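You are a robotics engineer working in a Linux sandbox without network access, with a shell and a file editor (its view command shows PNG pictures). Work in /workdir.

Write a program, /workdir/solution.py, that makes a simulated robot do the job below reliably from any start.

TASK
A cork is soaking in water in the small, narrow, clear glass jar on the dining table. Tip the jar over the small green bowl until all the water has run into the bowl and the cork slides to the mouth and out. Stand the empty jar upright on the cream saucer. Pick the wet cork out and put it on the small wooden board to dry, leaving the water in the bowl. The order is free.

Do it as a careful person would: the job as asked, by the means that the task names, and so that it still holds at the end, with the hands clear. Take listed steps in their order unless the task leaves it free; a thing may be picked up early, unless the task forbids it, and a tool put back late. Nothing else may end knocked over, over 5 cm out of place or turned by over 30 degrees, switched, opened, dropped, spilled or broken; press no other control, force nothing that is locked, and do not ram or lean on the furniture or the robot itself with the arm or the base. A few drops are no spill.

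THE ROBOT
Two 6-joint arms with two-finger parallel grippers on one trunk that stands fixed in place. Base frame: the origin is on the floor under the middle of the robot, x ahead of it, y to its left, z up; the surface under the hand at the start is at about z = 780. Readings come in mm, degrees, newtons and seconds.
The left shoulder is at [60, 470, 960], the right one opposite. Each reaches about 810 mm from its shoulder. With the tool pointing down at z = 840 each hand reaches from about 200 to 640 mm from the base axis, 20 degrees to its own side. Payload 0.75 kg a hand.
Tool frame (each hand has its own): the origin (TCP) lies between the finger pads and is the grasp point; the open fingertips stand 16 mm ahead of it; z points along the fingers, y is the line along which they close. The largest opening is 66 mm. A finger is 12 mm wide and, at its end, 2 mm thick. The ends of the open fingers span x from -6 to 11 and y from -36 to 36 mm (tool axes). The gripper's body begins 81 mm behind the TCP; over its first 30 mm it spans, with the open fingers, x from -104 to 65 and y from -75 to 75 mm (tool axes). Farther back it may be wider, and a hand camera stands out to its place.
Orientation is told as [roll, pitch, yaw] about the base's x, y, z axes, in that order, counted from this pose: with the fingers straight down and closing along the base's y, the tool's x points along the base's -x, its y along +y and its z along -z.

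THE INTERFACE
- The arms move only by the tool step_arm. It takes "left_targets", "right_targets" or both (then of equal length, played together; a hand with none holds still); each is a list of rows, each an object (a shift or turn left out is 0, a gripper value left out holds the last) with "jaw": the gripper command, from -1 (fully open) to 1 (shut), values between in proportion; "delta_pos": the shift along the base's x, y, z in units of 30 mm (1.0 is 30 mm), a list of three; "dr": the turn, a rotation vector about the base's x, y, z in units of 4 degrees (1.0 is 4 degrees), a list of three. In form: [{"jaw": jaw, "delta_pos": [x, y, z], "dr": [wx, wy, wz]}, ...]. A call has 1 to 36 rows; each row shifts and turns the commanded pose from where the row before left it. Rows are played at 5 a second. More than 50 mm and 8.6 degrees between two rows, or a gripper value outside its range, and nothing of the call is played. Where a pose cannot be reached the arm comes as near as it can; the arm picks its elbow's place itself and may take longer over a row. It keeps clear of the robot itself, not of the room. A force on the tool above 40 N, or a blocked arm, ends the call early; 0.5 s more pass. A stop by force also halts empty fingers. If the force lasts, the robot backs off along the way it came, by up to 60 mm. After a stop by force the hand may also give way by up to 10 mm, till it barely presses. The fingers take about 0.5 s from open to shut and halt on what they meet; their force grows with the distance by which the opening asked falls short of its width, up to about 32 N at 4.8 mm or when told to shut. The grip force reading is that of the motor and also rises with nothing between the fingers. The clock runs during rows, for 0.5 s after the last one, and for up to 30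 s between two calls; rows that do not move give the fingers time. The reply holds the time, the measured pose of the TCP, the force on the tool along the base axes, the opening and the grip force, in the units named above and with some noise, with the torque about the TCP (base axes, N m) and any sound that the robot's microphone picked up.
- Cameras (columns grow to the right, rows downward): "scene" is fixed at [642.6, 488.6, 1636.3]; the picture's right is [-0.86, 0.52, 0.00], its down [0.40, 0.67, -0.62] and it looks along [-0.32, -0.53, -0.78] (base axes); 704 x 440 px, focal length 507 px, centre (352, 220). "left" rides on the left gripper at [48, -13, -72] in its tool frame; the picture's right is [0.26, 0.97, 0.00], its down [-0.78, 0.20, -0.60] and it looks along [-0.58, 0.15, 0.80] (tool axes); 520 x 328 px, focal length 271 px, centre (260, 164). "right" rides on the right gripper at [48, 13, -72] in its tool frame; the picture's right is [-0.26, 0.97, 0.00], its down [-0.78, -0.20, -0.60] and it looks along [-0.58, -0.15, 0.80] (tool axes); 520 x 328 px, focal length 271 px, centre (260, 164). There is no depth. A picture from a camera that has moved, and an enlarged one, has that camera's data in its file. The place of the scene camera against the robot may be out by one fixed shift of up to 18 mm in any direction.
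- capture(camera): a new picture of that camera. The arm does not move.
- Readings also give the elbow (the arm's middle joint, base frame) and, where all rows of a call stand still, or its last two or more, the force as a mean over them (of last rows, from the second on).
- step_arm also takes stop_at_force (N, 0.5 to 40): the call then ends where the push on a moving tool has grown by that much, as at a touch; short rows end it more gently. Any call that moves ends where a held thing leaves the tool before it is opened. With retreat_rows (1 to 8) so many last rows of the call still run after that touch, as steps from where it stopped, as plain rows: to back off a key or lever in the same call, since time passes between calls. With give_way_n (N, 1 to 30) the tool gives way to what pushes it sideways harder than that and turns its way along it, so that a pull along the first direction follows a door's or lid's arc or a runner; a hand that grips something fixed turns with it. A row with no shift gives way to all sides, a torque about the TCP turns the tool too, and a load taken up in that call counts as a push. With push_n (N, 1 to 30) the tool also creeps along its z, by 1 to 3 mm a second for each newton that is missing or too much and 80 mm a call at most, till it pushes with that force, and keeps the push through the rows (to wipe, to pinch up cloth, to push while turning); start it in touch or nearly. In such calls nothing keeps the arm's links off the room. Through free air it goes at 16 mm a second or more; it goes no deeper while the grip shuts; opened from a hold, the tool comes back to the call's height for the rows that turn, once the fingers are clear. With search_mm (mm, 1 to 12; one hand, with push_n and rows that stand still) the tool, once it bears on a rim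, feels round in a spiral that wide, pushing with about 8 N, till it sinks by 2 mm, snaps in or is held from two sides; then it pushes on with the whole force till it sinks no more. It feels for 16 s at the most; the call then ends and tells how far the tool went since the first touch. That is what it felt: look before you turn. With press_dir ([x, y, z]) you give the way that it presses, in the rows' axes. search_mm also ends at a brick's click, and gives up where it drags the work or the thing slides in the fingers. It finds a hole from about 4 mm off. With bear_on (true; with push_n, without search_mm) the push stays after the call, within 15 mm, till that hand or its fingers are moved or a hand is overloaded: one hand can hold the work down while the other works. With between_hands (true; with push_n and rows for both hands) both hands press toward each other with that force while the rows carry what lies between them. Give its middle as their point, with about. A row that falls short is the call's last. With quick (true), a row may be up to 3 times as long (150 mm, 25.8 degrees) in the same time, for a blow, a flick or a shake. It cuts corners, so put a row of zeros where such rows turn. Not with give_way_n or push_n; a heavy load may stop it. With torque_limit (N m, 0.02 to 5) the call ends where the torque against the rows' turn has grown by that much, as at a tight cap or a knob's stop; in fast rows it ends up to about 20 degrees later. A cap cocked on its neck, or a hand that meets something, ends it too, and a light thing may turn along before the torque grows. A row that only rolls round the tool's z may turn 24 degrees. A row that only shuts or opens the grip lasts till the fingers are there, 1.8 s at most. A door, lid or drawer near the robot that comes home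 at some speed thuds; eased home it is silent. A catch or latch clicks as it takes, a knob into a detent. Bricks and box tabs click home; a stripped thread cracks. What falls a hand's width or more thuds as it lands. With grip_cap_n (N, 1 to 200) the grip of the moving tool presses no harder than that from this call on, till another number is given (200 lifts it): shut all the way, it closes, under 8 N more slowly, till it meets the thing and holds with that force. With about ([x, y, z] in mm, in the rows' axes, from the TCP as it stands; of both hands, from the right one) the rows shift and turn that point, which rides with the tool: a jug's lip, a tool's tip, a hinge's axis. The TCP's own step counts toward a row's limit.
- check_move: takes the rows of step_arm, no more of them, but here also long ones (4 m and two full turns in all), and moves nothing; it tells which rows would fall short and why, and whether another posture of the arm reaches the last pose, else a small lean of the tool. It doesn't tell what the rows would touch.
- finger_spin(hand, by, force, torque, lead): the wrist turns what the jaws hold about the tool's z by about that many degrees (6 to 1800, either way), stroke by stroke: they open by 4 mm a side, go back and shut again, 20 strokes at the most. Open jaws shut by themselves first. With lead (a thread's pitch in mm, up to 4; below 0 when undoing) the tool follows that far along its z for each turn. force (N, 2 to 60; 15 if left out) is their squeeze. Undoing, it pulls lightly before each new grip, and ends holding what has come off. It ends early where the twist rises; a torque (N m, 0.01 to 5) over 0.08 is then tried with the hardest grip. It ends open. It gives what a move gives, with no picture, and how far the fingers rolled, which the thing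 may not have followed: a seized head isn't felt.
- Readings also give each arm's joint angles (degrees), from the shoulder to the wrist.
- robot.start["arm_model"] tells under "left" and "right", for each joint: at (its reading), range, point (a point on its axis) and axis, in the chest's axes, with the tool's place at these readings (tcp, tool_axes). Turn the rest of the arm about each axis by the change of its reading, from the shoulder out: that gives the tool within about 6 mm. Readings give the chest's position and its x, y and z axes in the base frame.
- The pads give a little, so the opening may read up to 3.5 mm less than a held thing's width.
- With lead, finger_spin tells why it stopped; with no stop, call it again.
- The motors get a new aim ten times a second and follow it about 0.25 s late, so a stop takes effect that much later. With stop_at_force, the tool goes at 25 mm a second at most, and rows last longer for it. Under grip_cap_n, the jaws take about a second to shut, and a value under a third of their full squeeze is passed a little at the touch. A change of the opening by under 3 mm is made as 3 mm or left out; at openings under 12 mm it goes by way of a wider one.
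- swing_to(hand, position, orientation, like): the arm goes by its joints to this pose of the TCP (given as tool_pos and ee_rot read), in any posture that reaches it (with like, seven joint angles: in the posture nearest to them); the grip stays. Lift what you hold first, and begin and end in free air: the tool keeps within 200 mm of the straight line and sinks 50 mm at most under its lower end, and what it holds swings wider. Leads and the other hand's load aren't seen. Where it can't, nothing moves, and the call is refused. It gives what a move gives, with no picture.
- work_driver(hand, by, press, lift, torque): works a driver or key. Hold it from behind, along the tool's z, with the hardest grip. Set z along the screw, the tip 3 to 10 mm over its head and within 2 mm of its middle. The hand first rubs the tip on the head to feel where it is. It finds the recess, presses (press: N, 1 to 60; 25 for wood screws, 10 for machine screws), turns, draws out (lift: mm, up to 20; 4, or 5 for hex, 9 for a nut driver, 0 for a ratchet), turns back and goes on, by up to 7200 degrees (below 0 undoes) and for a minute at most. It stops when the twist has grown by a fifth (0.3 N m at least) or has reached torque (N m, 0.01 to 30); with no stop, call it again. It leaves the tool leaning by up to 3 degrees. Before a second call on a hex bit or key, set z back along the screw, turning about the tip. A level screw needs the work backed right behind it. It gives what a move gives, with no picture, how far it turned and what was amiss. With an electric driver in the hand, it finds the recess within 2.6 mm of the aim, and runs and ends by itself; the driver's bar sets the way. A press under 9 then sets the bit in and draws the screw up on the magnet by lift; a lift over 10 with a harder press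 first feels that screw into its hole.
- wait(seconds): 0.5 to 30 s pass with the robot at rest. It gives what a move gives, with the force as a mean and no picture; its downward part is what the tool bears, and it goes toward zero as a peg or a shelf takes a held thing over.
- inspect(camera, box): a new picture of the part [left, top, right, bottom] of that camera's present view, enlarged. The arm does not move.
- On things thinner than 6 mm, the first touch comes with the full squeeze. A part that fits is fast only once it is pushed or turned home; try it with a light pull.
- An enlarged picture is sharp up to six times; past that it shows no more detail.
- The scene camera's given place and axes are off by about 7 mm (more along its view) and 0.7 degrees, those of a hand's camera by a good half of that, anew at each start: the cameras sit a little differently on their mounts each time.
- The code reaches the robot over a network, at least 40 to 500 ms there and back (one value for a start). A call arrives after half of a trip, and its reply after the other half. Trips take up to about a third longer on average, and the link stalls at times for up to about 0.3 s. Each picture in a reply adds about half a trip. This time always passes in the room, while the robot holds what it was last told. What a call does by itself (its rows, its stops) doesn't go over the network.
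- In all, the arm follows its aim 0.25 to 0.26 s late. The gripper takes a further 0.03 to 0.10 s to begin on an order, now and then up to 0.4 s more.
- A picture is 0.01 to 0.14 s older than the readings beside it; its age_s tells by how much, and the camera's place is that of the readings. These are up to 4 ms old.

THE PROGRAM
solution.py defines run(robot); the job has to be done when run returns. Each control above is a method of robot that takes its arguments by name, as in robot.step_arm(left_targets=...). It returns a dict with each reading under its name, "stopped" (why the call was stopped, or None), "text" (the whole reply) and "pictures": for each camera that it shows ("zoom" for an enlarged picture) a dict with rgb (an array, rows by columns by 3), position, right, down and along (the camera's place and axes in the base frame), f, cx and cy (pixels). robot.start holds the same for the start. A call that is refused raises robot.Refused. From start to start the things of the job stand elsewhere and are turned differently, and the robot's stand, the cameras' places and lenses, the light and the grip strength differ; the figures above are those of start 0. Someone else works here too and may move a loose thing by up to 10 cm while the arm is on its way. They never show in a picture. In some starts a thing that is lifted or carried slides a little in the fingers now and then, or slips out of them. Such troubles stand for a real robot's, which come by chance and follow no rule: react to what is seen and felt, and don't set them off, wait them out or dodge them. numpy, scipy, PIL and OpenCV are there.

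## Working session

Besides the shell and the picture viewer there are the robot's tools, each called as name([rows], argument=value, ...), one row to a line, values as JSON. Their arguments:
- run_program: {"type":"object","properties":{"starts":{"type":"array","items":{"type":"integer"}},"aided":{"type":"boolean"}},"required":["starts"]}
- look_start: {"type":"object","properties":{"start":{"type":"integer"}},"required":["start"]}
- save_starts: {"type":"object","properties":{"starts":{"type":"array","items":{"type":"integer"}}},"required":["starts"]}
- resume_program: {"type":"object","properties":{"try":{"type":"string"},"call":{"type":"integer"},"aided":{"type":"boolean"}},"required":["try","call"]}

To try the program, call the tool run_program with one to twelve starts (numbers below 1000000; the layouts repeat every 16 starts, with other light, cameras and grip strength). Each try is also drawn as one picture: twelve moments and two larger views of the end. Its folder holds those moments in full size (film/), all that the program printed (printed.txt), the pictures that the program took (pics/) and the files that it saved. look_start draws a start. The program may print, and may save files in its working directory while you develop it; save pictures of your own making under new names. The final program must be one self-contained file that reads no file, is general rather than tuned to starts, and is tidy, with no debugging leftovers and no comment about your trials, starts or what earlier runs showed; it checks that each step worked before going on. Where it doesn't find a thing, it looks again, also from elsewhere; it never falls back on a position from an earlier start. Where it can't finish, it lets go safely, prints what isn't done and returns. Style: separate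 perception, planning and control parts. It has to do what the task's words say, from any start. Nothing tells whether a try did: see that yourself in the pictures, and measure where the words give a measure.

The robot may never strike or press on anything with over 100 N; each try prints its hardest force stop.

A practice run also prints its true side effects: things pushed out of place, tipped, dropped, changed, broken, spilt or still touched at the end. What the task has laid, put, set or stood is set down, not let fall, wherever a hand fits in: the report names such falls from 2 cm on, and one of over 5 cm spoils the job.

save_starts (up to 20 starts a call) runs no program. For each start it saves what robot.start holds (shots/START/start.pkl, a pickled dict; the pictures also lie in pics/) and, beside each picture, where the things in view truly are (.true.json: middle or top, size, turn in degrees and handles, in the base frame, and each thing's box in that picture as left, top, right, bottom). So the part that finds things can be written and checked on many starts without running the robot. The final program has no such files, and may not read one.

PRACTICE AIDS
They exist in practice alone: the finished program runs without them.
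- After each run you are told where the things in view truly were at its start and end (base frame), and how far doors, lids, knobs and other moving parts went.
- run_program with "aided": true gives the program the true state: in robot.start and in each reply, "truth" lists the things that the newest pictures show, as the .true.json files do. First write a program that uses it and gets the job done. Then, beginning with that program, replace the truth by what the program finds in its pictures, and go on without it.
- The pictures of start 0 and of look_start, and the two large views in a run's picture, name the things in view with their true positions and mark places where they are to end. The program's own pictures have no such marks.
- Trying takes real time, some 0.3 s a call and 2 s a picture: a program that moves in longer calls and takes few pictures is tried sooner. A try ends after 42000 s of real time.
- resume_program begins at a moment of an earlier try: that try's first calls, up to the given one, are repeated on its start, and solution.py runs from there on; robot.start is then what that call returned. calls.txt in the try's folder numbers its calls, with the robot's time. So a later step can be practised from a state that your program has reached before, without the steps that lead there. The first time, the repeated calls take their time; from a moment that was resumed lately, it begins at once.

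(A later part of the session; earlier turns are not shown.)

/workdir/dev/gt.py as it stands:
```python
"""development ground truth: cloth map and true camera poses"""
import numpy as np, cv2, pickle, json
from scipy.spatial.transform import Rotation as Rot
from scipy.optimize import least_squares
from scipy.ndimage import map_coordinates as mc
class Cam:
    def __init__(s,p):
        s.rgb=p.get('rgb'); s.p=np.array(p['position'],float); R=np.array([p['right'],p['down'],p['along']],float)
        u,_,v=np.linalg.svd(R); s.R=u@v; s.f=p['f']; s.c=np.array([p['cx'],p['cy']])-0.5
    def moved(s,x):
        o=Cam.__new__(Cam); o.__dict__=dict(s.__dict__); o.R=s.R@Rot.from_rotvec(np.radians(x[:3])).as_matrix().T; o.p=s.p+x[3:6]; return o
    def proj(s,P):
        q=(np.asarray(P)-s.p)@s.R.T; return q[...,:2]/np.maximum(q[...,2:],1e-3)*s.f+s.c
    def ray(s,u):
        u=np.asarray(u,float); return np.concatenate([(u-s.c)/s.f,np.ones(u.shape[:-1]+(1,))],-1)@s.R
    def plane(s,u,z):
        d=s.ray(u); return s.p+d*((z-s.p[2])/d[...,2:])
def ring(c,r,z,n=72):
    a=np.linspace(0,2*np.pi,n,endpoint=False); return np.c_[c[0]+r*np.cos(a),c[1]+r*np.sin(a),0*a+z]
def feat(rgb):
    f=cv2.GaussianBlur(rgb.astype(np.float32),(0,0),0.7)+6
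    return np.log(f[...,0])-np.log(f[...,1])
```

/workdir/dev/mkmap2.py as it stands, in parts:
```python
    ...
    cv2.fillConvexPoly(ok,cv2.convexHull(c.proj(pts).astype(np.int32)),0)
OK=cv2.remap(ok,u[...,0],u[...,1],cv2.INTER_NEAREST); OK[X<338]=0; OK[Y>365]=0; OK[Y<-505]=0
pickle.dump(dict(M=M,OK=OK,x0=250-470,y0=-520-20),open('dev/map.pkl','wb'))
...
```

View /workdir/dev/m0.png

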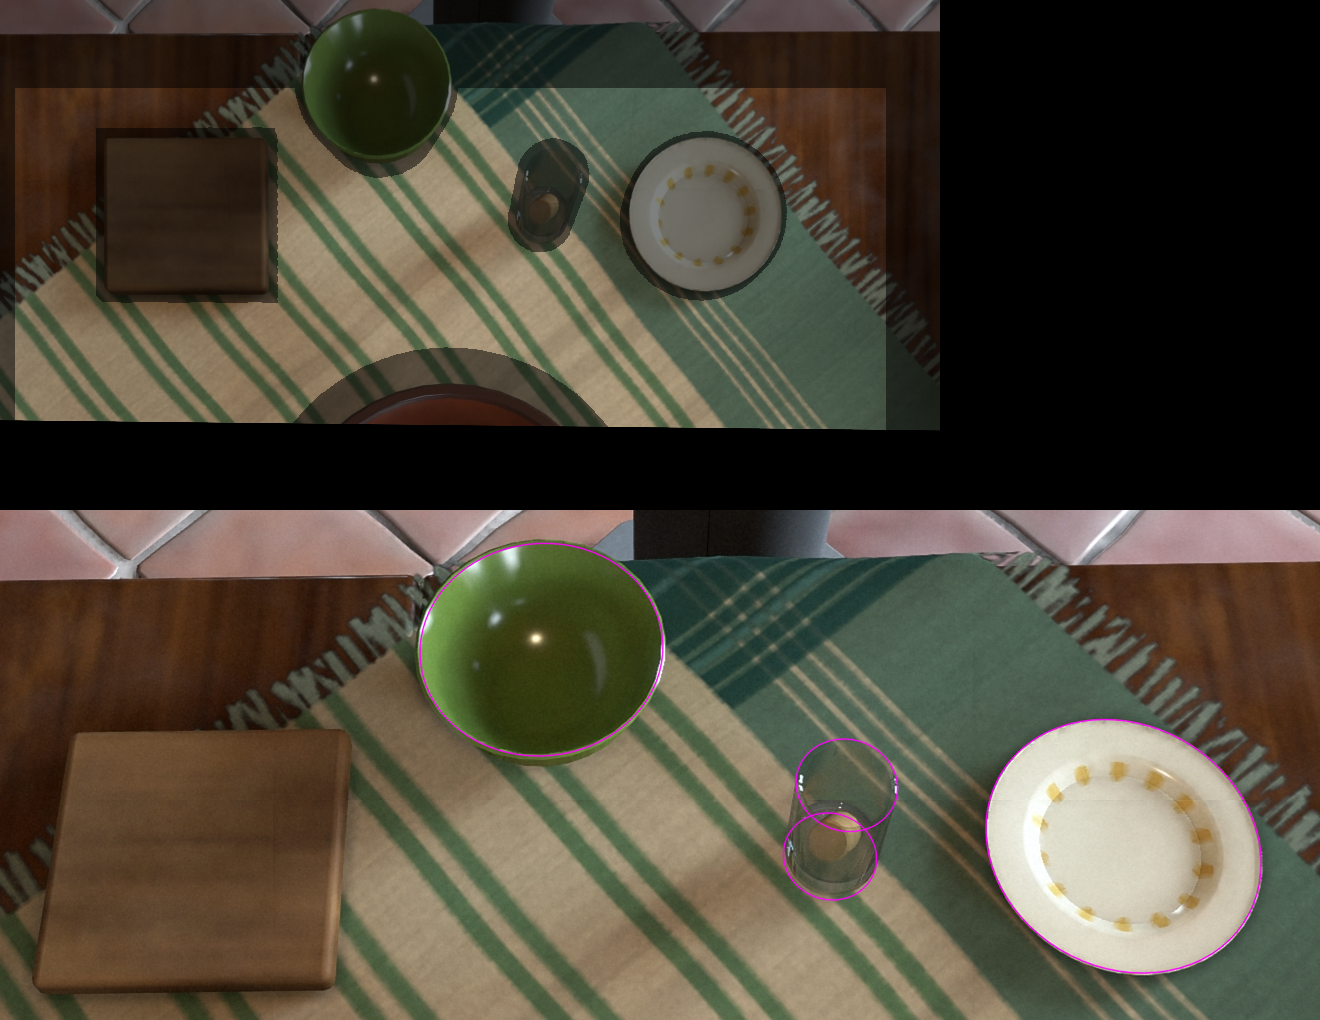

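```bash
cd /workdir; sed -i 's/OK\[X<338\]=0/OK[X<290]=0/; s/OK\[Y<-505\]=0/OK[Y<-505]=0; OK[X>660]=0/' dev/mkmap2.py; python3 dev/mkmap2.py >/dev/null
cat >> dev/gt.py <<'E'
def finger_mask(side):
    m=np.zeros((328,520),np.uint8)
    cv2.fillPoly(m,[np.array([[0,50],[195,55],[195,115],[70,328],[0,328]]),np.array([[322,125],[350,100],[520,185],[520,328],[360,328]])],1)
    return (m if side=='left' else m[:,::-1])>0
def hulls(T):
    H=[]
    for t in T:
        c=t['centre']; n=t['name']; z0,z1=t['foot_top_z']
        if n=='glass jar': H.append(np.r_[ring(c,32,z0),ring(c,32,z1+3)])
        if n=='saucer': H.append(np.r_[ring(c,80,781),ring(c,80,798)])
        if n=='bowl': H.append(np.r_[ring(c,55,781),ring(c,76,843)])
        if n=='wooden board': H.append(np.array([[c[0]+i*82,c[1]+j*87,z] for i in(-1,1) for j in(-1,1) for z in (781,801)]))
    return H
_M=None
def register(cam,side,org,T,x0=None,search=True):
    """org: the jar's starting place (x,y)"""
    global _M
    if _M is None:
        _M=pickle.load(open('/workdir/dev/map.pkl','rb')); f=feat(_M['M']); ok=_M['OK'].astype(np.float32)
        _M['F']={s:cv2.GaussianBlur(f*ok,(0,0),s)/np.maximum(cv2.GaussianBlur(ok,(0,0),s),1e-3) for s in (8,4,2,1)}
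    I,J=np.nonzero(_M['OK'][::3,::3]); I*=3; J*=3
    P=np.c_[I+_M['x0']+org[0],J+_M['y0']+org[1],0*I+781.]
    F=feat(cam.rgb); fm=finger_mask(side) if side!='scene' else np.zeros(F.shape,bool); h,w=F.shape
    def sel(x,N):
        c=cam.moved(x); u=c.proj(P); bad=fm.astype(np.uint8)
        for H in hulls(T)+[np.r_[ring((org[0]+334,org[1]-94),110,781),ring((org[0]+334,org[1]-94),175,895)]]:
            if (((H-c.p)@c.R[2])>20).all(): cv2.fillConvexPoly(bad,cv2.convexHull(c.proj(H).astype(np.int32)),1)
        k=np.nonzero((u[:,0]>4)&(u[:,0]<w-5)&(u[:,1]>4)&(u[:,1]<h-5)&((P-c.p)@c.R[2]>20))[0]
        k=k[bad[u[k,1].astype(int),u[k,0].astype(int)]==0]
        return k[::max(1,len(k)//N)]
    def fit(x,s,N=2500,nfev=15):
        k=sel(x,N)
        if len(k)<50: return x,0
        c=cam.moved(x); sc=cam.f/np.median((P[k]-c.p)@c.R[2]); g=(~fm).astype(np.float32)
        Fs=cv2.GaussianBlur(F*g,(0,0),s*sc*.8)/np.maximum(cv2.GaussianBlur(g,(0,0),s*sc*.8),1e-3); a=_M['F'][s][I[k],J[k]]; a=(a-a.mean())/a.std()
        def res(x):
            u=cam.moved(x).proj(P[k]); b=mc(Fs,[u[:,1],u[:,0]],order=1,mode='nearest'); b=(b-b.mean())/b.std()
            return np.r_[a-b,x[3:]/12*np.sqrt(s)*.5,x[:3]/5]
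        o=least_squares(res,x,loss='soft_l1',f_scale=.5,x_scale=[1,1,1,5,5,5],diff_step=None,max_nfev=nfev)
        return o.x,1-np.mean(o.fun[:-6]**2)/2
    best=None
    starts=[np.zeros(6) if x0 is None else np.array(x0,float)]
    if search: starts+=[np.r_[d,0,0,0] for d in np.r_[np.eye(3)[:2],-np.eye(3)[:2]]*3.5]
    for x in starts:
        for s in (8,4,2): x,q=fit(x,s,1200)
        if best is None or q>best[1]: best=(x,q)
    return fit(best[0],1,5000,30)
R0=np.diag([-1.,1.,-1.])
def rot_of(rpy): return Rot.from_euler('xyz',rpy,degrees=True).as_matrix()@R0
E
cat > dev/reg1.py <<'E'
import sys; sys.path.insert(0,'dev')
from gt import *
np.set_printoptions(suppress=True,linewidth=200,precision=1)
L=pickle.load(open(sys.argv[1],'rb'))
T=L[0][1]['truth']; org=[t for t in T if t['name']=='glass jar'][0]['centre']
for tag,r in L:
    for side in ('left','right'):
        if side in r['pictures']:
            c=Cam(r['pictures'][side]); x,q=register(c,side,org,T); t=c.moved(x)
            tcp=np.array(r[side+'_tool_pos']); tt=t.p+t.R.T@c.R@(tcp-c.p); Rt=rot_of(r[side+'_ee_rot'])
            print(tag,side,'q%.2f'%q,'rot',x[:3],'rot tool',Rt.T@x[:3],'cam',x[3:],'tcp',tt-tcp,'q',np.array(r[side+'_joint angles']))
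E
time python3 dev/reg1.py runs/002_start13/log.pkl
```

```text
start left q0.99 rot [-2.3  1.5  0.2] rot tool [ 2.3  1.5 -0.2] cam [-1.6 -0.   0.2] tcp [-3.5 -2.8 -1.6] q [ 60.7  20.    0.   57.6   0.1 103.   60.5]
start right q0.98 rot [-1.3  0.2  1.3] rot tool [ 1.3  0.2 -1.2] cam [ 0.3  1.6 -0.3] tcp [ 0.3  1.  -0.2] q [ 59.7  11.9   0.   60.6   0.1 108.1  59.6]Traceback (most recent call last):
  File "/workdir/dev/reg1.py", line 10, in <module>
    tcp=np.array(r[side+'_tool_pos']); tt=t.p+t.R.T@c.R@(tcp-c.p); Rt=rot_of(r[side+'_ee_rot'])
                 ~^^^^^^^^^^^^^^^^^^
KeyError: 'left_tool_pos'

real	0m2.268s
user	0m2.915s
sys	0m0.089s
```

```bash
cd /workdir; cat > dev/reg1.py <<'E'
import sys; sys.path.insert(0,'dev')
from gt import *
np.set_printoptions(suppress=True,linewidth=200,precision=1)
def mount(r,side):
    c=Cam(r['pictures'][side]); Rt=rot_of(r[side+'_ee_rot']); return c.R@Rt, c.R@(np.array(r[side+'_tool_pos'])-c.p)
if __name__=='__main__':
  L=pickle.load(open(sys.argv[1],'rb'))
  T=L[0][1]['truth']; org=[t for t in T if t['name']=='glass jar'][0]['centre']
  print(L[1][1].keys())
  for tag,r in L:
    for side in ('left','right'):
        if side in r['pictures'] :
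            A,b=mount(L[0][1],side)
            c=Cam(r['pictures'][side]); x,q=register(c,side,org,T); t=c.moved(x)
            tcp=c.p+c.R.T@b; tt=t.p+t.R.T@b; Rt=c.R.T@A
            print(tag,side,'q%.2f'%q,'rot',x[:3],'rot tool',Rt.T@x[:3],'cam',x[3:],'tcp',tt-tcp,'at',tcp,Rt[:,2].round(2))
E
time python3 dev/reg1.py runs/002_start13/log.pkl
cat > dev/reg0.py <<'E'
import sys; sys.path.insert(0,'dev')
from reg1 import *
for s in range(16):
    r=pickle.load(open(f'shots/{s}/start.pkl','rb')); T=json.load(open(f'shots/{s}/pics/000_scene.true.json'))['things']
    org=[t for t in T if t['name']=='glass jar'][0]['centre']
    for side in ('left','right'):
        A,b=mount(r,side); c=Cam(r['pictures'][side]); x,q=register(c,side,org,T); t=c.moved(x)
        print(s,side,'q%.2f'%q,'rot',x[:3],'cam',x[3:],'tcp',t.p+t.R.T@b-c.p-c.R.T@b,'mount',b)
    c=Cam(r['pictures']['scene']); x,q=register(c,'scene',org,T,search=False); print(s,'scene','q%.2f'%q,x, 'at jar',c.plane(c.moved(x).proj(np.r_[org[:2],781]),781)[:2]-org[:2])
E
python3 dev/reg0.py | sort -k2,2 -s
```

```text
dict_keys(['stopped', 'text', 'taken', 'truth', 'pictures'])
start left q0.99 rot [-2.3  1.5  0.2] rot tool [ 2.3  1.5 -0.2] cam [-1.6 -0.   0.2] tcp [-3.5 -2.8 -1.6] at [ 279.8   77.7 1086. ] [-0.  0. -1.]
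start right q0.98 rot [-1.3  0.2  1.3] rot tool [ 1.3  0.2 -1.2] cam [ 0.3  1.6 -0.3] tcp [ 0.3  1.  -0.2] at [ 263.7 -121.  1131.7] [-0. -0. -1.]
v left q0.94 rot [-3.1  0.7  0.8] rot tool [ 2.6 -1.8 -0.7] cam [-0.6  0.1  0.2] tcp [-1.1 -3.2  1.3] at [ 386.   110.3 1053.5] [-0. -0. -1.]
v left q0.94 rot [-3.1  0.5  1.2] rot tool [ 2.4 -1.9 -1.2] cam [-0.8 -0.   0.2] tcp [-0.8 -3.   1.5] at [413.1  81.7 982.3] [-0. -0. -1.]
v left q0.95 rot [-2.7  0.1  1.5] rot tool [ 1.9 -1.9 -1.4] cam [-0.2 -0.6  1.2] tcp [ 0.4 -2.8  2.5] at [440.4  51.9 932.1] [-0. -0. -1.]
v left q0.93 rot [-3.1  0.2  2.3] rot tool [ 1.4 -2.2 -2.9] cam [-0.2 -0.2 -0. ] tcp [ 1.5 -0.7  2.2] at [401.4  95.3 967.5] [ 0.2 -0.2 -0.9]
v left q0.96 rot [-3.3  0.2  3. ] rot tool [-0.  -2.3 -3.8] cam [-0.3 -0.   0.6] tcp [2.5 2.1 3.4] at [400.9  95.6 939.6] [ 0.4 -0.5 -0.8]
v left q0.95 rot [-2.8 -0.   3.5] rot tool [-1.4 -2.2 -3.7] cam [-1.7  0.1  0.4] tcp [1.7 3.9 3.2] at [401.5  95.9 927.7] [ 0.5 -0.6 -0.7]
v left q0.95 rot [-2.8 -0.   3.7] rot tool [-1.6 -2.1 -3.8] cam [0.1 0.3 0.3] tcp [3.6 4.4 2.9] at [400.5  95.7 927.7] [ 0.5 -0.6 -0.7]
v left q0.93 rot [-3.2  0.6  2.7] rot tool [-0.4 -2.  -3.7] cam [ 0.3  0.4 -0.1] tcp [2.9 3.2 2.3] at [400.3  95.6 927.7] [ 0.5 -0.6 -0.7]
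v left q0.84 rot [-3.4  0.2  0.2] rot tool [-2.7 -2.1 -0.3] cam [ 0.1 -0.1  0. ] tcp [ 0.2 -2.3  4.7] at [398.4  97.4 938.9] [ 0.  -0.6 -0.8]
v left q0.99 rot [-1.9  2.6  1.3] rot tool [-2.9 -0.7 -1.7] cam [ 0.9 -1.1  0.8] tcp [-2.7 -4.6  2.6] at [398.4  97.8 938. ] [ 0.1 -0.1 -1. ]
v left q0.96 rot [-0.9  1.6  2.1] rot tool [-0.7 -0.4 -2.7] cam [0.  0.3 4. ] tcp [-2.  -2.   4.8] at [385.4 112.8 874. ] [ 0.3 -0.3 -0.9]
v left q0.94 rot [-0.2  0.6  2.2] rot tool [ 0.5 -0.1 -2.2] cam [-0.2  0.   8.7] tcp [-0.7 -1.1  8.9] at [394.4 101.7 846.9] [ 0.3 -0.4 -0.9]
0 left q0.99 rot [ 1.1 -1.1  1.4] cam [0.1 1.  0. ] tcp [1.1 3.5 1.2] mount [-0.9 -2.2 88.8]
1 left q0.94 rot [ 1.  -2.   0.5] cam [ 0.1  0.8 -2.4] tcp [ 2.6  2.4 -0.4] mount [ 0.5 -4.  87.5]
2 left q0.99 rot [-1.7  0.2  2.2] cam [ 0.  -0.2 -0.4] tcp [-0.8 -0.7 -1. ] mount [ 0.4 -4.1 87.7]
3 left q1.00 rot [ 0.2  0.1 -2.5] cam [-0.1  0.1  0.1] tcp [ 0.3 -1.7  0.1] mount [-0.9 -3.5 88.2]
4 left q0.98 rot [-2.6  2.3  0.3] cam [-0.1 -1.7  0.6] tcp [-3.1 -4.8 -1.8] mount [ 0.9 -4.1 88.1]
5 left q1.00 rot [-0.2 -1.2  0.7] cam [-1.4 -0.6 -0.1] tcp [ 0.  -0.2  0.9] mount [ 0.6 -4.5 87.9]
6 left q0.94 rot [-3.3  0.6 -0.9] cam [-1. -0. -0.] tcp [-1.6 -4.9 -1.1] mount [-0.8 -3.  88.4]
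7 left q0.98 rot [-4.5  0.  -2.6] cam [-0.1  0.   4.2] tcp [ 0.3 -8.   3.5] mount [-0.7 -3.3 88.4]
8 left q0.99 rot [ 0.   1.5 -2.7] cam [-0.5 -0.   0.8] tcp [-1.9 -2.2 -0.4] mount [-0.5 -4.3 87.7]
9 left q0.98 rot [ 0.4 -0.3 -0.7] cam [-0.   0.3  0.3] tcp [0.5 0.1 0.6] mount [ 0.5 -2.8 88.5]
10 left q0.99 rot [-0.5 -1.2  2. ] cam [-0.1 -0.3  1.8] tcp [0.9 0.8 2.7] mount [ 0.9 -3.3 88.5]
11 left q0.99 rot [1.9 0.2 1.9] cam [ 0.3  0.  -1.5] tcp [-0.5  4.  -1.2] mount [-0.1 -4.3 87.5]
12 left q0.98 rot [ 1.2 -1.9 -0.7] cam [ 0.4  0.7 -1.1] tcp [2.9 1.6 0.7] mount [ 0.5 -4.1 87.7]
13 left q0.99 rot [-2.3  1.5  0.2] cam [-1.6 -0.   0.2] tcp [-3.5 -2.8 -1.6] mount [-0.3 -1.7 88.8]
14 left q0.95 rot [3.3 1.  0.2] cam [-0.  -0.  -2.3] tcp [-1.4  4.4 -2.2] mount [ 0.3 -2.4 88.7]
15 left q0.97 rot [-0.1 -0.3 -0.7] cam [ 0.3 -0.  -0.3] tcp [ 0.8 -0.7 -0.1] mount [-0.8 -2.7 88.5]
0 right q0.89 rot [ 0.2  4.2 -0.2] cam [ 0.3 -0.4 -0.6] tcp [-5.1 -0.3 -3.8] mount [-0.3 -3.2 87. ]
1 right q0.91 rot [-0.5 -0.9  0. ] cam [ 1.  -0.6  0.1] tcp [ 2.2 -1.1  1. ] mount [ 0.5 -2.5 87.9]
2 right q0.95 rot [ 0.7 -1.  -0.9] cam [ 0.5  0.3 -2.5] tcp [ 1.4  0.4 -1.9] mount [ 0.3 -2.8 87.7]
3 right q0.96 rot [ 1.4  0.7 -1.4] cam [-1.1 -0.   0.8] tcp [-2.3  0.6 -0. ] mount [ 0.  -3.5 87.2]
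4 right q0.96 rot [-5.2 -1.1 -0.3] cam [2.1 0.2 0.5] tcp [ 3.4 -6.5  2.9] mount [ 0.2 -2.8 87.8]
5 right q0.98 rot [-2.6 -1.3  0.2] cam [1.4 0.5 0.9] tcp [ 3.1 -2.6  2.7] mount [ 0.7 -2.4 87.8]
6 right q0.90 rot [ 1.7 -0.4 -0.7] cam [-0.5  0.1  3.4] tcp [-0.1  1.6  3.4] mount [ 0.  -3.3 87.3]
7 right q0.95 rot [-0.  -0.1  1.6] cam [-0.1  0.   0.1] tcp [0.4 1.4 0.2] mount [-0.3 -3.2 87.4]
8 right q0.98 rot [-0.1 -0.4  0.1] cam [ 0.  -0.1  0.4] tcp [ 0.5 -0.1  0.7] mount [ 0.6 -3.  87.5]
9 right q0.97 rot [-1.9  0.3 -0.1] cam [ 3.3  0.5 -5.3] tcp [ 2.8 -1.9 -5.1] mount [-0.6 -2.8 87.9]
10 right q0.93 rot [ 2.4 -0.5 -0.4] cam [0.2 0.2 1.1] tcp [0.7 2.9 1. ] mount [-0.2 -2.8 88. ]
11 right q0.94 rot [ 2.4  1.4 -0.4] cam [ 0.  -0.6 -1.7] tcp [-1.9  2.2 -3.4] mount [ 0.4 -3.1 87.7]
12 right q0.81 rot [ 0.2  4.6 -0. ] cam [-0.3  1.9 -0.3] tcp [-6.3  2.1 -4. ] mount [ 0.6 -2.5 87.8]
13 right q0.98 rot [-1.3  0.2  1.3] cam [ 0.3  1.6 -0.3] tcp [ 0.3  1.  -0.2] mount [-0.4 -3.1 87.7]
14 right q0.96 rot [-0.8 -0.  -0.1] cam [-0.5 -0.9  0.7] tcp [-0.5 -2.1  0.9] mount [-0.6 -2.6 86. ]
15 right q0.89 rot [-0.1 -3.2 -0.8] cam [-0.1 -0.   0.5] tcp [ 3.7 -0.7  3.3] mount [-0.2 -3.2 87.5]
0 scene q0.99 [-1.4  0.4  0.  -0.  -0.7  0.8] at jar [ 8.  26.8]
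1 scene q0.85 [ 0.  -0.2 -0.3 -0.2  0.2 -0.7] at jar [-12.1  -1.4]
2 scene q0.97 [ 0.  -0.2  0.1  0.5 -0.  -0.2] at jar [-2.6  2. ]
3 scene q0.94 [-0.4 -0.   0.  -0.  -0.7  0.2] at jar [ 1.  11.5]
4 scene q0.90 [ 0.  -0.  -0.   0.4  0.4 -0.1] at jar [-1.3 -0.8]
5 scene q0.92 [ 1.  -0.   0.3  0.   1.8  0.5] at jar [ -3.4 -18.3]
6 scene q0.82 [-0.6  0.  -0.5 -0.4 -0.3  1.6] at jar [ 4.2 12.9]
7 scene q0.95 [-0.5 -1.  -0.1  0.7 -1.7  0.2] at jar [-14.   12.7]
8 scene q0.95 [ 0.5  0.4 -0.  -0.5  1.2  0.6] at jar [ 7.  -9.7]
9 scene q0.98 [-0.1  0.   0.7  0.  -1.1  0. ] at jar [ 5.3 14.4]
10 scene q0.95 [ 0.3 -0.4  0.   0.9 -0.   0.4] at jar [-6.2 -4.1]
11 scene q0.92 [-0.6  0.1 -0.2  0.  -0.2  0.5] at jar [ 2.9 27.1]
12 scene q0.97 [-0.2 -0.2  0.4  0.3  0.2  0.9] at jar [-5.7  4.8]
13 scene q0.96 [-1.3 -0.5  0.3  2.2  0.   0.3] at jar [-11.8  23.2]
14 scene q0.72 [ 0.2 -0.1  0.  -0.  -0.6  0.1] at jar [ 0.4 -6. ]
15 scene q0.56 [-0.4  0.2  0.1 -0.7  0.7 -0.1] at jar [ 4.1 22. ]
real	0m9.488s
user	0m12.744s
sys	0m0.088s
```

```bash
cd /workdir; sed -i 's/b=mc(Fs,\[u\[:,1\],u\[:,0\]\],order=1,/b=mc(Fs,[u[:,1],u[:,0]],order=1,output=np.float64,/' dev/gt.py; time python3 dev/reg1.py runs/002_start13/log.pkl;python3 dev/reg0.py | sort -k2,2 -s
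```

```text
dict_keys(['stopped', 'text', 'taken', 'truth', 'pictures'])
start left q1.00 rot [-2.3  2.   0.5] rot tool [ 2.4  2.  -0.4] cam [-0.9 -0.3  9.6] tcp [-3.6 -2.9  7.4] at [ 279.8   77.7 1086. ] [-0.  0. -1.]
start right q0.98 rot [-0.2 -0.9  1.7] rot tool [ 0.2 -0.9 -1.7] cam [-8.  -7.2 -2.6] tcp [-6.5 -6.1 -1.8] at [ 263.7 -121.  1131.7] [-0. -0. -1.]
v left q0.97 rot [-2.9  1.5  0.5] rot tool [ 3.1 -1.1 -0.5] cam [ 0.5 -0.1  7. ] tcp [-1.1 -3.4  7.5] at [ 386.   110.3 1053.5] [-0. -0. -1.]
v left q0.97 rot [-2.9  1.6  1. ] rot tool [ 3.1 -1.1 -0.9] cam [ 1.8 -0.2  7.1] tcp [ 0.3 -3.2  7.4] at [413.1  81.7 982.3] [-0. -0. -1.]
v left q0.96 rot [-2.9  1.7  0.9] rot tool [ 3.2 -1.  -0.9] cam [2.6 0.5 6.9] tcp [ 1.  -2.5  7.3] at [440.4  51.9 932.1] [-0. -0. -1.]
v left q0.94 rot [-2.8  1.4  1.9] rot tool [ 2.2 -1.2 -2.7] cam [ 0.3 -0.3  8.7] tcp [ 0.5 -1.1  9.5] at [401.4  95.3 967.5] [ 0.2 -0.2 -0.9]
v left q0.96 rot [-2.6  1.2  2.8] rot tool [ 0.4 -1.2 -3.8] cam [1.  2.3 9.1] tcp [ 3.1  4.3 10.2] at [400.9  95.6 939.6] [ 0.4 -0.5 -0.8]
v left q0.96 rot [-2.2  0.6  3.8] rot tool [-1.6 -1.3 -3.9] cam [3.4 4.3 6.6] tcp [6.9 8.6 8. ] at [401.5  95.9 927.7] [ 0.5 -0.6 -0.7]
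v left q0.96 rot [-2.2  0.8  3.6] rot tool [-1.4 -1.2 -3.9] cam [3.6 5.3 7.4] tcp [6.9 9.4 8.6] at [400.5  95.7 927.7] [ 0.5 -0.6 -0.7]
v left q0.96 rot [-2.1  0.8  3.6] rot tool [-1.4 -1.1 -3.9] cam [3.4 5.8 8.5] tcp [6.7 9.8 9.5] at [400.3  95.6 927.7] [ 0.5 -0.6 -0.7]
v left q0.90 rot [-2.6  0.9  2.8] rot tool [-2.5 -0.8 -2.8] cam [-0.9  4.8  8.8] tcp [ 2.2  1.8 12.7] at [398.4  97.4 938.9] [ 0.  -0.6 -0.8]
v left q1.00 rot [-2.5  0.4  1.8] rot tool [-2.   1.3 -2. ] cam [-6.6  3.5  8.3] tcp [-7.5 -1.3  8.3] at [398.4  97.8 938. ] [ 0.1 -0.1 -1. ]
v left q1.00 rot [-2.4  0.2  3.1] rot tool [-0.5  1.7 -3.5] cam [-4.7  9.1  7.3] tcp [-4.4  4.2  7.8] at [385.4 112.8 874. ] [ 0.3 -0.3 -0.9]
v left q0.99 rot [-2.4  0.3  3.2] rot tool [-0.5  1.6 -3.7] cam [-2.9 10.   6. ] tcp [-2.7  5.1  6.7] at [394.4 101.7 846.9] [ 0.3 -0.4 -0.9]
0 left q0.99 rot [ 1.3 -0.8  1.5] cam [ 2.2 -1.2  1.6] tcp [2.8 1.7 2.6] mount [-0.9 -2.2 88.8]
1 left q0.99 rot [ 2.2 -2.8  0.9] cam [  6.6  -2.3 -14.1] tcp [  9.9   1.2 -11.1] mount [ 0.5 -4.  87.5]
2 left q0.99 rot [-1.7  0.1  2.2] cam [ 0.  -1.  -2.1] tcp [-0.7 -1.3 -2.6] mount [ 0.4 -4.1 87.7]
3 left q1.00 rot [-0.1  0.3 -2.7] cam [0.7 3.2 2. ] tcp [0.8 0.7 1.6] mount [-0.9 -3.5 88.2]
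4 left q0.99 rot [-2.5  1.6  0.6] cam [-6.7 -2.6  4.6] tcp [-8.8 -5.4  2.7] mount [ 0.9 -4.1 88.1]
5 left q1.00 rot [-0.1 -1.9  0.8] cam [-5.8 -1.2 -1.6] tcp [-3.5 -0.6 -0. ] mount [ 0.6 -4.5 87.9]
6 left q0.99 rot [-3.   1.2 -2.6] cam [-6.2  0.9  4.2] tcp [-7.3 -5.1  2.8] mount [-0.8 -3.  88.4]
7 left q0.99 rot [-4.2 -0.9 -2.4] cam [-9.4 -1.4  7.2] tcp [-7.8 -8.8  7.3] mount [-0.7 -3.3 88.4]
8 left q0.99 rot [ 0.2  1.2 -2.7] cam [-5.6 -0.4  4.3] tcp [-6.5 -2.3  3.4] mount [-0.5 -4.3 87.7]
9 left q0.99 rot [-0.3 -0.  -1.1] cam [0.8 6.6 1.9] tcp [1.2 5.2 1.8] mount [ 0.5 -2.8 88.5]
10 left q0.99 rot [ 0.2 -2.1  2.6] cam [-7.6 -5.4  5.2] tcp [-5.7 -3.   7. ] mount [ 0.9 -3.3 88.5]
11 left q0.99 rot [1.7 0.5 1.7] cam [ 3.9  1.7 -3.9] tcp [ 2.8  5.3 -3.9] mount [-0.1 -4.3 87.5]
12 left q0.99 rot [ 1.7 -1.7 -1.4] cam [ 2.4 -1.2 -6.2] tcp [ 4.9 -0.3 -4.4] mount [ 0.5 -4.1 87.7]
13 left q1.00 rot [-2.3  2.   0.5] cam [-0.9 -0.3  9.6] tcp [-3.6 -2.9  7.4] mount [-0.3 -1.7 88.8]
14 left q0.99 rot [ 1.2  3.  -0.9] cam [4.3 9.  1.8] tcp [ 0.6  9.8 -0.3] mount [ 0.3 -2.4 88.7]
15 left q0.97 rot [ 0.1 -0.3 -0.9] cam [ 1.6 -0.5 -3. ] tcp [ 2.2 -1.1 -2.7] mount [-0.8 -2.7 88.5]
0 right q0.98 rot [ 3.4  4.1 -2.2] cam [ -0.6 -10.6   5.2] tcp [-6.4 -7.9  1.2] mount [-0.3 -3.2 87. ]
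1 right q0.97 rot [-1.6 -0.2  0.4] cam [11.6  5.8 -4. ] tcp [12.   4.1 -3.4] mount [ 0.5 -2.5 87.9]
2 right q0.98 rot [ 0.5 -0.7 -2.2] cam [ 4.6  3.2 -7.5] tcp [ 5.  2. -7.] mount [ 0.3 -2.8 87.7]
3 right q0.98 rot [ 1.   0.7 -2.1] cam [-4.2  4.7  3.3] tcp [-5.6  4.2  2.4] mount [ 0.  -3.5 87.2]
4 right q0.98 rot [-4.  -1.1 -1.5] cam [ 4.  -2.4  5. ] tcp [ 5.  -8.7  7.1] mount [ 0.2 -2.8 87.8]
5 right q0.98 rot [-2.1 -1.5  0.7] cam [ 0.5 -3.4  1.8] tcp [ 2.5 -5.4  3.6] mount [ 0.7 -2.4 87.8]
6 right q0.96 rot [ 1.1 -0.7 -1.5] cam [-7.5  8.8  7.3] tcp [-7.   8.9  7.7] mount [ 0.  -3.3 87.3]
7 right q0.97 rot [-0.  -0.3  2.7] cam [ 2.4 -1.4 -0.8] tcp [ 3.3  0.8 -0.5] mount [-0.3 -3.2 87.4]
8 right q0.98 rot [ 0.2 -1.   0.5] cam [-3.4 -3.5 -2.5] tcp [-2.  -2.7 -1.7] mount [ 0.6 -3.  87.5]
9 right q0.97 rot [-1.2  0.3 -0.2] cam [ 3.5 -4.3 -5.4] tcp [ 3.1 -6.  -5.3] mount [-0.6 -2.8 87.9]
10 right q0.98 rot [ 2.6 -0.9 -2.1] cam [-5.3  9.7  5.1] tcp [-4.7 11.2  5.3] mount [-0.2 -2.8 88. ]
11 right q0.98 rot [ 2.9  2.7 -0.7] cam [ 0.2 -9.4  7.9] tcp [-3.4 -6.3  5.1] mount [ 0.4 -3.1 87.7]
12 right q0.98 rot [ 5.3  5.  -0.2] cam [ -5.8 -14.4   7.8] tcp [-12.4  -7.7   2.9] mount [ 0.6 -2.5 87.8]
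13 right q0.98 rot [-0.2 -0.9  1.7] cam [-8.  -7.2 -2.6] tcp [-6.5 -6.1 -1.8] mount [-0.4 -3.1 87.7]
14 right q0.99 rot [-0.1 -0.   0.2] cam [-6.9 -4.5 12.5] tcp [-6.8 -4.4 12.6] mount [-0.6 -2.6 86. ]
15 right q0.97 rot [ 0.9 -4.1 -4.3] cam [-5.7  4.6 -5.4] tcp [-1.7  2.  -2.1] mount [-0.2 -3.2 87.5]
0 scene q0.99 [-0.7  0.4 -0.   2.2 -7.  13.5] at jar [ 7.8 26.5]
1 scene q0.87 [-0.   0.2 -0.7  5.1  3.9 12.9] at jar [-22.4 -11.8]
2 scene q0.98 [-0.5  0.3  0.7 12.6 11.9  1.9] at jar [-3.5  0.6]
3 scene q0.96 [ -0.1  -0.1  -0.2  -8.9 -14.6   4.1] at jar [ 4.8 12.8]
4 scene q0.92 [-0.5 -0.1  0.2  8.5 17.3  0.1] at jar [-3.1  0. ]
5 scene q0.99 [ 0.9 -0.4  0.6  3.1 18.3 13.1] at jar [-11.2 -28. ]
6 scene q0.85 [ -0.1  -0.2  -0.4 -13.6 -13.9   8.5] at jar [13.  20.4]
7 scene q0.97 [ -0.4  -1.2  -0.   -2.4 -11.8   7. ] at jar [-13.8  11.2]
8 scene q0.98 [ 0.2 -0.1  0.  -8.4 12.3  7.4] at jar [  7.4 -11.3]
9 scene q0.98 [-0.1  0.4  0.6  4.8 -4.3 -5.6] at jar [ 5.2 14.3]
10 scene q0.96 [ 0.3 -0.   0.2 10.4  0.4  0.9] at jar [-6.6 -5.7]
11 scene q0.93 [ -0.8  -0.2   0.  -14.7  14.    2.7] at jar [ 2.5 27.4]
12 scene q0.98 [-0.3 -0.3  0.6 -1.6  6.1  5. ] at jar [-5.7  3.4]
13 scene q1.00 [ -0.4   0.2  -0.3  18.9 -16.3   9.6] at jar [-12.9  19.8]
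14 scene q0.76 [  0.8   0.5  -0.1  17.  -26.7  -3.5] at jar [  0.2 -14.2]
15 scene q0.72 [ -1.1   3.8   3.4 105.3  28.8 -36.6] at jar [35.1 70.9]
real	0m6.621s
user	0m9.474s
sys	0m0.064s
```

```bash
cd /workdir; cat > dev/kin.py <<'E'
import numpy as np
from scipy.spatial.transform import Rotation as Rot
UP=np.array([0.,0.,1.])
R0=np.diag([-1.,1.,-1.])
def turn(axes,angles): return Rot.from_euler(axes,angles,degrees=True).as_matrix()
def rot_of(rpy): return turn('xyz',rpy)@R0
def rpy_of(R): return Rot.from_matrix(R@R0).as_euler('xyz',degrees=True)
def tool_rot(az,dip,roll=0.): return turn('ZY',[az,dip-90])@R0@turn('z',roll)
LEVEL=tool_rot(0,0)
class Kin:
    def __init__(s,start,side):
        m=start['arm_model'][side]; P=np.array(m['point']); keep=[0,1,3,4,5,6]
        s.shoulder=P[1]+start['chest position']; up=P[3]-P[1]
        s.upper=np.linalg.norm(up); s.fore=np.linalg.norm(P[5]-P[3]); s.hand=np.linalg.norm(m['tcp']-P[5])
        s.crank=np.degrees(np.arccos(up[2]/s.upper)); out=np.array(m['tcp'])[:2]-P[1][:2]
        s.crank=np.degrees(np.arctan2(up[:2]@out/np.linalg.norm(out),up[2]))-m['at'][1]
        z=np.sign(m['axis'][0][2]); s.sign=np.array([z,1,1,z,1,z]); s.range=np.array(m['range'])[keep]
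    def ik(s,p,R,bend):
        w=p-s.hand*R[:,2]-s.shoulder; d=np.linalg.norm(w)
        if d>=s.upper+s.fore or d<20: return None
        yaw=np.degrees(np.arctan2(w[1],w[0])); chord=np.degrees(np.arccos(w[2]/d))
        a=np.degrees(np.arccos((s.upper**2+d*d-s.fore**2)/(2*s.upper*d))); b=np.degrees(np.arccos((s.fore**2+d*d-s.upper**2)/(2*s.fore*d)))
        M=turn('ZY',[yaw,chord+b-90]).T@R@LEVEL.T
        q=np.degrees([np.arctan2(bend*M[1,0],-bend*M[2,0]),bend*np.arccos(np.clip(M[0,0],-1,1)),np.arctan2(bend*M[0,1],bend*M[0,2])])
        return np.r_[yaw,chord-a-s.crank,a+b+s.crank,q]*s.sign
    def fk(s,q):
        q=q*s.sign; A=turn('ZY',[q[0],q[1]+s.crank-90]); B=turn('ZY',[q[0],q[1]+q[2]-90]); R=B@turn('XYX',q[3:])@LEVEL
        return s.shoulder+s.upper*A[:,0]+s.fore*B[:,0]+s.hand*R[:,2],R
    def slack(s,p,R,bend):
        q=s.ik(p,R,bend)
        if q is None: return -99
        return min((q-s.range[:,0]).min(),(s.range[:,1]-q).min(),abs(q[4])-5)
JR,JH=26.,95.
def ring(r,z,n=16):
    a=np.linspace(0,2*np.pi,n,endpoint=False); return np.c_[r*np.cos(a),r*np.sin(a),0*a+z]
def box(xs,ys,zs): return np.array([[x,y,z] for x in xs for y in ys for z in zs],float)
HAND=np.r_[box([-6,11],[-32,32],[16,0]),box([-15,20],[-45,45],[-30]),box([-25,25],[-58,58],[-60]),box([-25,25],np.linspace(-75,75,7),[-81,-111]),
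           box([-95,-60],[-24,0,24],[-81]),box([-104],[-24,0,24],[-102,-111]),box([45,65],[-30,0,30],[-66,-81,-111])]
def pour_path(bowl,A,phi,h,way,dip_end=10.,roll_end=175.,n=24,margin=14):
    G=tool_rot(0,phi,180); u=G.T@UP; foot=-h*u
    jar=np.vstack([ring(JR,z-h) for z in (0,25,50,75,JH)])@G
    out=[]
    for rho in np.linspace(0,roll_end,n):
        e=np.interp(rho,[0,60,roll_end],[phi,phi,dip_end]); R=tool_rot(A,e,180+way*rho); U=R@u
        tilt=np.degrees(np.arccos(U[2])); Ud=(tool_rot(A,e,180+way*max(rho,60))@u); d=np.r_[Ud[:2],0]; d/=np.linalg.norm(d)
        lip=(JH-h)*U+JR*(d*np.cos(np.radians(tilt))-UP*np.sin(np.radians(tilt)))
        p=np.r_[bowl[:2],0]-10*d*np.interp(tilt,[0,70],[-1.5,1])-lip
        pts=np.r_[HAND,jar]@R.T+p; r=np.linalg.norm(pts[:,:2]-bowl[:2],axis=1)
        floor=np.interp(r,[85,110],[842,790])
        p[2]+=(floor+margin-pts[:,2]).max()
        out.append((p,R,tilt,p+lip))
    return out
E
cat > dev/an1.py <<'E'
import sys; sys.path.insert(0,'dev')
from kin import *
import pickle,json
np.set_printoptions(suppress=True,linewidth=200,precision=1)
st=pickle.load(open('shots/13/start.pkl','rb'))
for side in ('left','right'):
    K=Kin(st,side); print(K.upper,K.fore,K.hand,K.crank,K.ik(np.array(st[side+'_tool_pos']),rot_of(st[side+'_ee_rot']),1),st[side+'_joint angles'])
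K=Kin(st,'left')
az=np.degrees(np.arctan2(20-470,470-60))
for p,dn,ro,q in [([389.2,108.7,1050],90,0,[47.4,27.5,52,.9,101,.2]),([416.1,79.1,980],90,0,[47.3,36.7,50,1,94,0]),([443.1,49.6,930],90,0,[47.3,49.5,36.2,1,94.7,0]),([402.7,93.9,980],70,0,[47.1,18.7,84.3,1.4,59.2,-1.1]),([402.7,93.9,950],50,0,[47,12,106.8,3.7,23.4,-3.9])]:
    print(q-K.ik(np.array(p),tool_rot(az,dn,ro),1),K.ik(np.array(p),tool_rot(az,dn,ro),1))
for bowl in [(402,-70),(418,-43),(354,-65),(555,-90),(514,-120),(367,-140),(580,-130),(330,0)]:
    bowl=np.array(bowl,float); b=np.degrees(np.arctan2(bowl[1]-470,bowl[0]-60)); s=''
    for psi in (-30,-20,-10,10,20,30,40):
        P=pour_path(bowl,b+psi,33,65,np.sign(psi)); Q=[K.ik(p,R,-1) for p,R,_,_ in P]
        ok=all(q is not None for q in Q) and np.abs(np.diff(Q,axis=0)).max()<60
        s+=' %d:%4.0f'%(psi,min(K.slack(p,R,-1) for p,R,_,_ in P) if ok else -99)
    print(bowl,'%.0f'%np.hypot(bowl[0]-60,bowl[1]-470),s)
bowl=np.array([402.,-70]); b=np.degrees(np.arctan2(bowl[1]-470,bowl[0]-60))
for p,R,t,l in pour_path(bowl,b+20,33,65,1): print(p,'%.0f'%t,l,K.ik(p,R,-1))
for xy in [(470,70),(420,120),(520,20),(420,280),(520,180)]:
    b=np.degrees(np.arctan2(xy[1]-470,xy[0]-60)); print(xy,[K.ik(np.r_[xy,z],tool_rot(b+20,33,180),-1) for z in (846,930,1000)])
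E
python3 dev/an1.py
```

```text
305.8734542257631 299.9320589733615 199.71171723261506 11.228134861810798 [ 60.7  20.   57.6   0.  103.   60.5] [60.7, 20.0, 0.0, 57.6, 0.1, 103.0, 60.5]
305.84903138640146 300.02823200492315 199.81171136847811 11.232656650781168 [ 59.7  11.9  60.6   0.  108.1  59.6] [59.7, 11.9, 0.0, 60.6, 0.1, 108.1, 59.6]
[-0.3 -0.5  0.2  0.9  0.8  0.2] [ 47.7  28.   51.8   0.  100.2  -0. ]
[-0.4 -0.6  0.7  1.   0.7 -0. ] [47.7 37.3 49.3 -0.  93.3  0. ]
[-0.4 -1.2  1.9  1.  -0.3  0. ] [47.7 50.7 34.3 -0.  95.  -0. ]
[-0.6  1.3  0.1  1.4  0.9 -1.1] [47.7 17.4 84.2  0.  58.3 -0. ]
[-0.7  1.1 -0.2  3.7  1.3 -3.9] [ 47.7  10.9 107.    0.   22.1  -0. ]
[402. -70.] 639  -30: -99 -20: -99 -10: -99 10: -99 20:  14 30:  25 40: -99
[418. -43.] 626  -30:  25 -20: -99 -10: -99 10: -99 20:  13 30: -99 40:  24
[354. -65.] 610  -30:  25 -20:  13 -10:   2 10: -99 20:  13 30:  25 40:  26
[555. -90.] 747  -30: -99 -20:   6 -10: -99 10: -99 20: -99 30: -99 40: -99
[ 514. -120.] 744  -30: -99 -20: -99 -10:   5 10: -99 20: -99 30: -99 40: -99
[ 367. -140.] 683  -30: -99 -20:  14 -10:   3 10: -99 20:  14 30: -99 40:  14
[ 580. -130.] 794  -30: -99 -20: -99 -10: -99 10: -99 20: -99 30: -99 40: -99
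[330.   0.] 542  -30: -99 -20:  14 -10: -99 10: -99 20: -99 30:  25 40:  35
[411.  -63.7 921. ] 0 [389.7 -78.6 951. ] [ 63.1  34.7  83.7 108.2 -22.3  85. ]
[414.9 -59.9 923.5] 6 [391.6 -77.3 950.4] [ 62.5  34.2  84.1 108.6 -21.9  76.7]
[418.6 -56.5 925.1] 13 [393.4 -76.  948.6] [ 61.9  33.8  84.4 108.8 -21.4  68.5]
[422.3 -53.6 925.9] 19 [395.3 -74.7 945.7] [ 61.4  33.6  84.7 108.9 -20.9  60.5]
[425.7 -51.  925.7] 25 [397.1 -73.4 941.7] [ 60.9  33.5  84.9 108.8 -20.5  52.8]
[428.9 -49.  924.7] 32 [399.  -72.1 936.6] [ 60.4  33.6  85.  108.5 -20.   45.3]
[431.9 -47.4 923. ] 38 [400.8 -70.8 930.7] [ 60.   33.8  85.  108.  -19.6  37.9]
[434.6 -46.3 920.6] 44 [402.6 -69.6 924. ] [ 59.7  34.1  85.  107.4 -19.2  30.9]
[437.2 -45.9 917.4] 50 [404.5 -68.3 916.6] [ 59.4  34.5  85.  105.7 -18.9  24.8]
[440.3 -47.  913.2] 57 [406.6 -67.3 907.8] [ 59.3  35.4  85.3  97.5 -18.5  25.3]
[442.8 -48.5 897.1] 64 [408.8 -66.4 887.2] [ 59.2  37.5  85.9  84.6 -18.7  30.8]
[444.7 -50.3 894. ] 70 [411.1 -65.8 879.7] [ 59.3  38.4  86.1  77.4 -19.4  30.2]
[443.9 -53.2 892. ] 77 [411.3 -66.3 873.5] [ 59.6  39.1  86.2  71.6 -20.6  28.6]
[442.5 -56.2 893. ] 83 [411.5 -66.8 870.6] [ 60.1  39.5  86.4  67.3 -22.   25.3]
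[440.5 -59.1 893.4] 90 [411.6 -67.3 867.4] [ 60.5  39.9  86.6  63.4 -23.5  21.7]
[438.  -61.9 893.2] 96 [411.8 -67.8 864.1] [ 61.1  40.4  86.8  59.9 -25.2  17.7]
[435.1 -64.6 893.3] 103 [411.9 -68.4 861.3] [ 61.6  40.8  87.1  57.  -27.   13.3]
[431.8 -67.1 895.2] 109 [412.  -69.  860.9] [ 62.2  41.   87.4  54.7 -28.7   8. ]
[428.3 -69.3 900.8] 115 [412.  -69.7 864.6] [ 62.8  40.8  87.7  53.4 -30.3   1.9]
[424.7 -71.3 905.3] 120 [412.  -70.6 867.7] [ 63.4  40.7  88.1  51.9 -32.   -4.2]
[421.1 -73.  908.6] 126 [411.9 -71.5 870. ] [ 63.9  40.7  88.5  50.4 -33.8 -10.2]
[417.6 -74.3 910.6] 130 [411.6 -72.7 871.4] [ 64.4  40.9  89.   48.8 -35.7 -16.2]
[414.5 -75.3 911.4] 134 [411.2 -73.9 871.9] [ 64.9  41.2  89.4  47.2 -37.7 -22.1]
[411.9 -76.1 910.9] 137 [410.5 -75.2 871.2] [ 65.3  41.7  89.7  45.6 -39.7 -27.9]
(470, 70) [array([ 52.1,  33.9, 103.6,  65.5, -25.5, 132.8]), array([ 52.1,  23.5, 101.7,  92.7, -23.1, 103.1]), array([ 52.1,  17. ,  96.7, 117.1, -26.1,  76.4])]
(420, 120) [array([ 53.6,  25.6, 120.8,  53.3, -30.9, 148.1]), array([ 53.6,  13.1, 118.7,  78.9, -24.8, 119.3]), array([ 53.6,   5.2, 113.6, 106.9, -25.5,  88.5])]
(520, 20) [array([ 51.1,  43.7,  83.4,  87.3, -22.2, 108.2]), array([ 51.1,  34.9,  81.4, 112.5, -24.1,  80.9]), array([ 51.1,  29.8,  76. , 130.3, -29.6,  61. ])]
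(420, 280) [array([ 40.7,  16.1, 141.2,  46. , -39.3, 160.7]), array([ 40.7,  -0.9, 138.7,  71.2, -28.8, 130.7]), array([ 40.7, -11.1, 132.7, 101.8, -27.8,  96.1])]
(520, 180) [array([ 40.7,  30.3, 110.9,  59.6, -27.6, 140. ]), array([ 40.7,  19.1, 109. ,  86.2, -23.6, 110.6]), array([ 40.7,  12.1, 104. , 112.4, -25.6,  81.9])]/workdir/dev/kin.py:45: RuntimeWarning: invalid value encountered in arccos
  tilt=np.degrees(np.arccos(U[2])); Ud=(tool_rot(A,e,180+way*max(rho,60))@u); d=np.r_[Ud[:2],0]; d/=np.linalg.norm(d)
```

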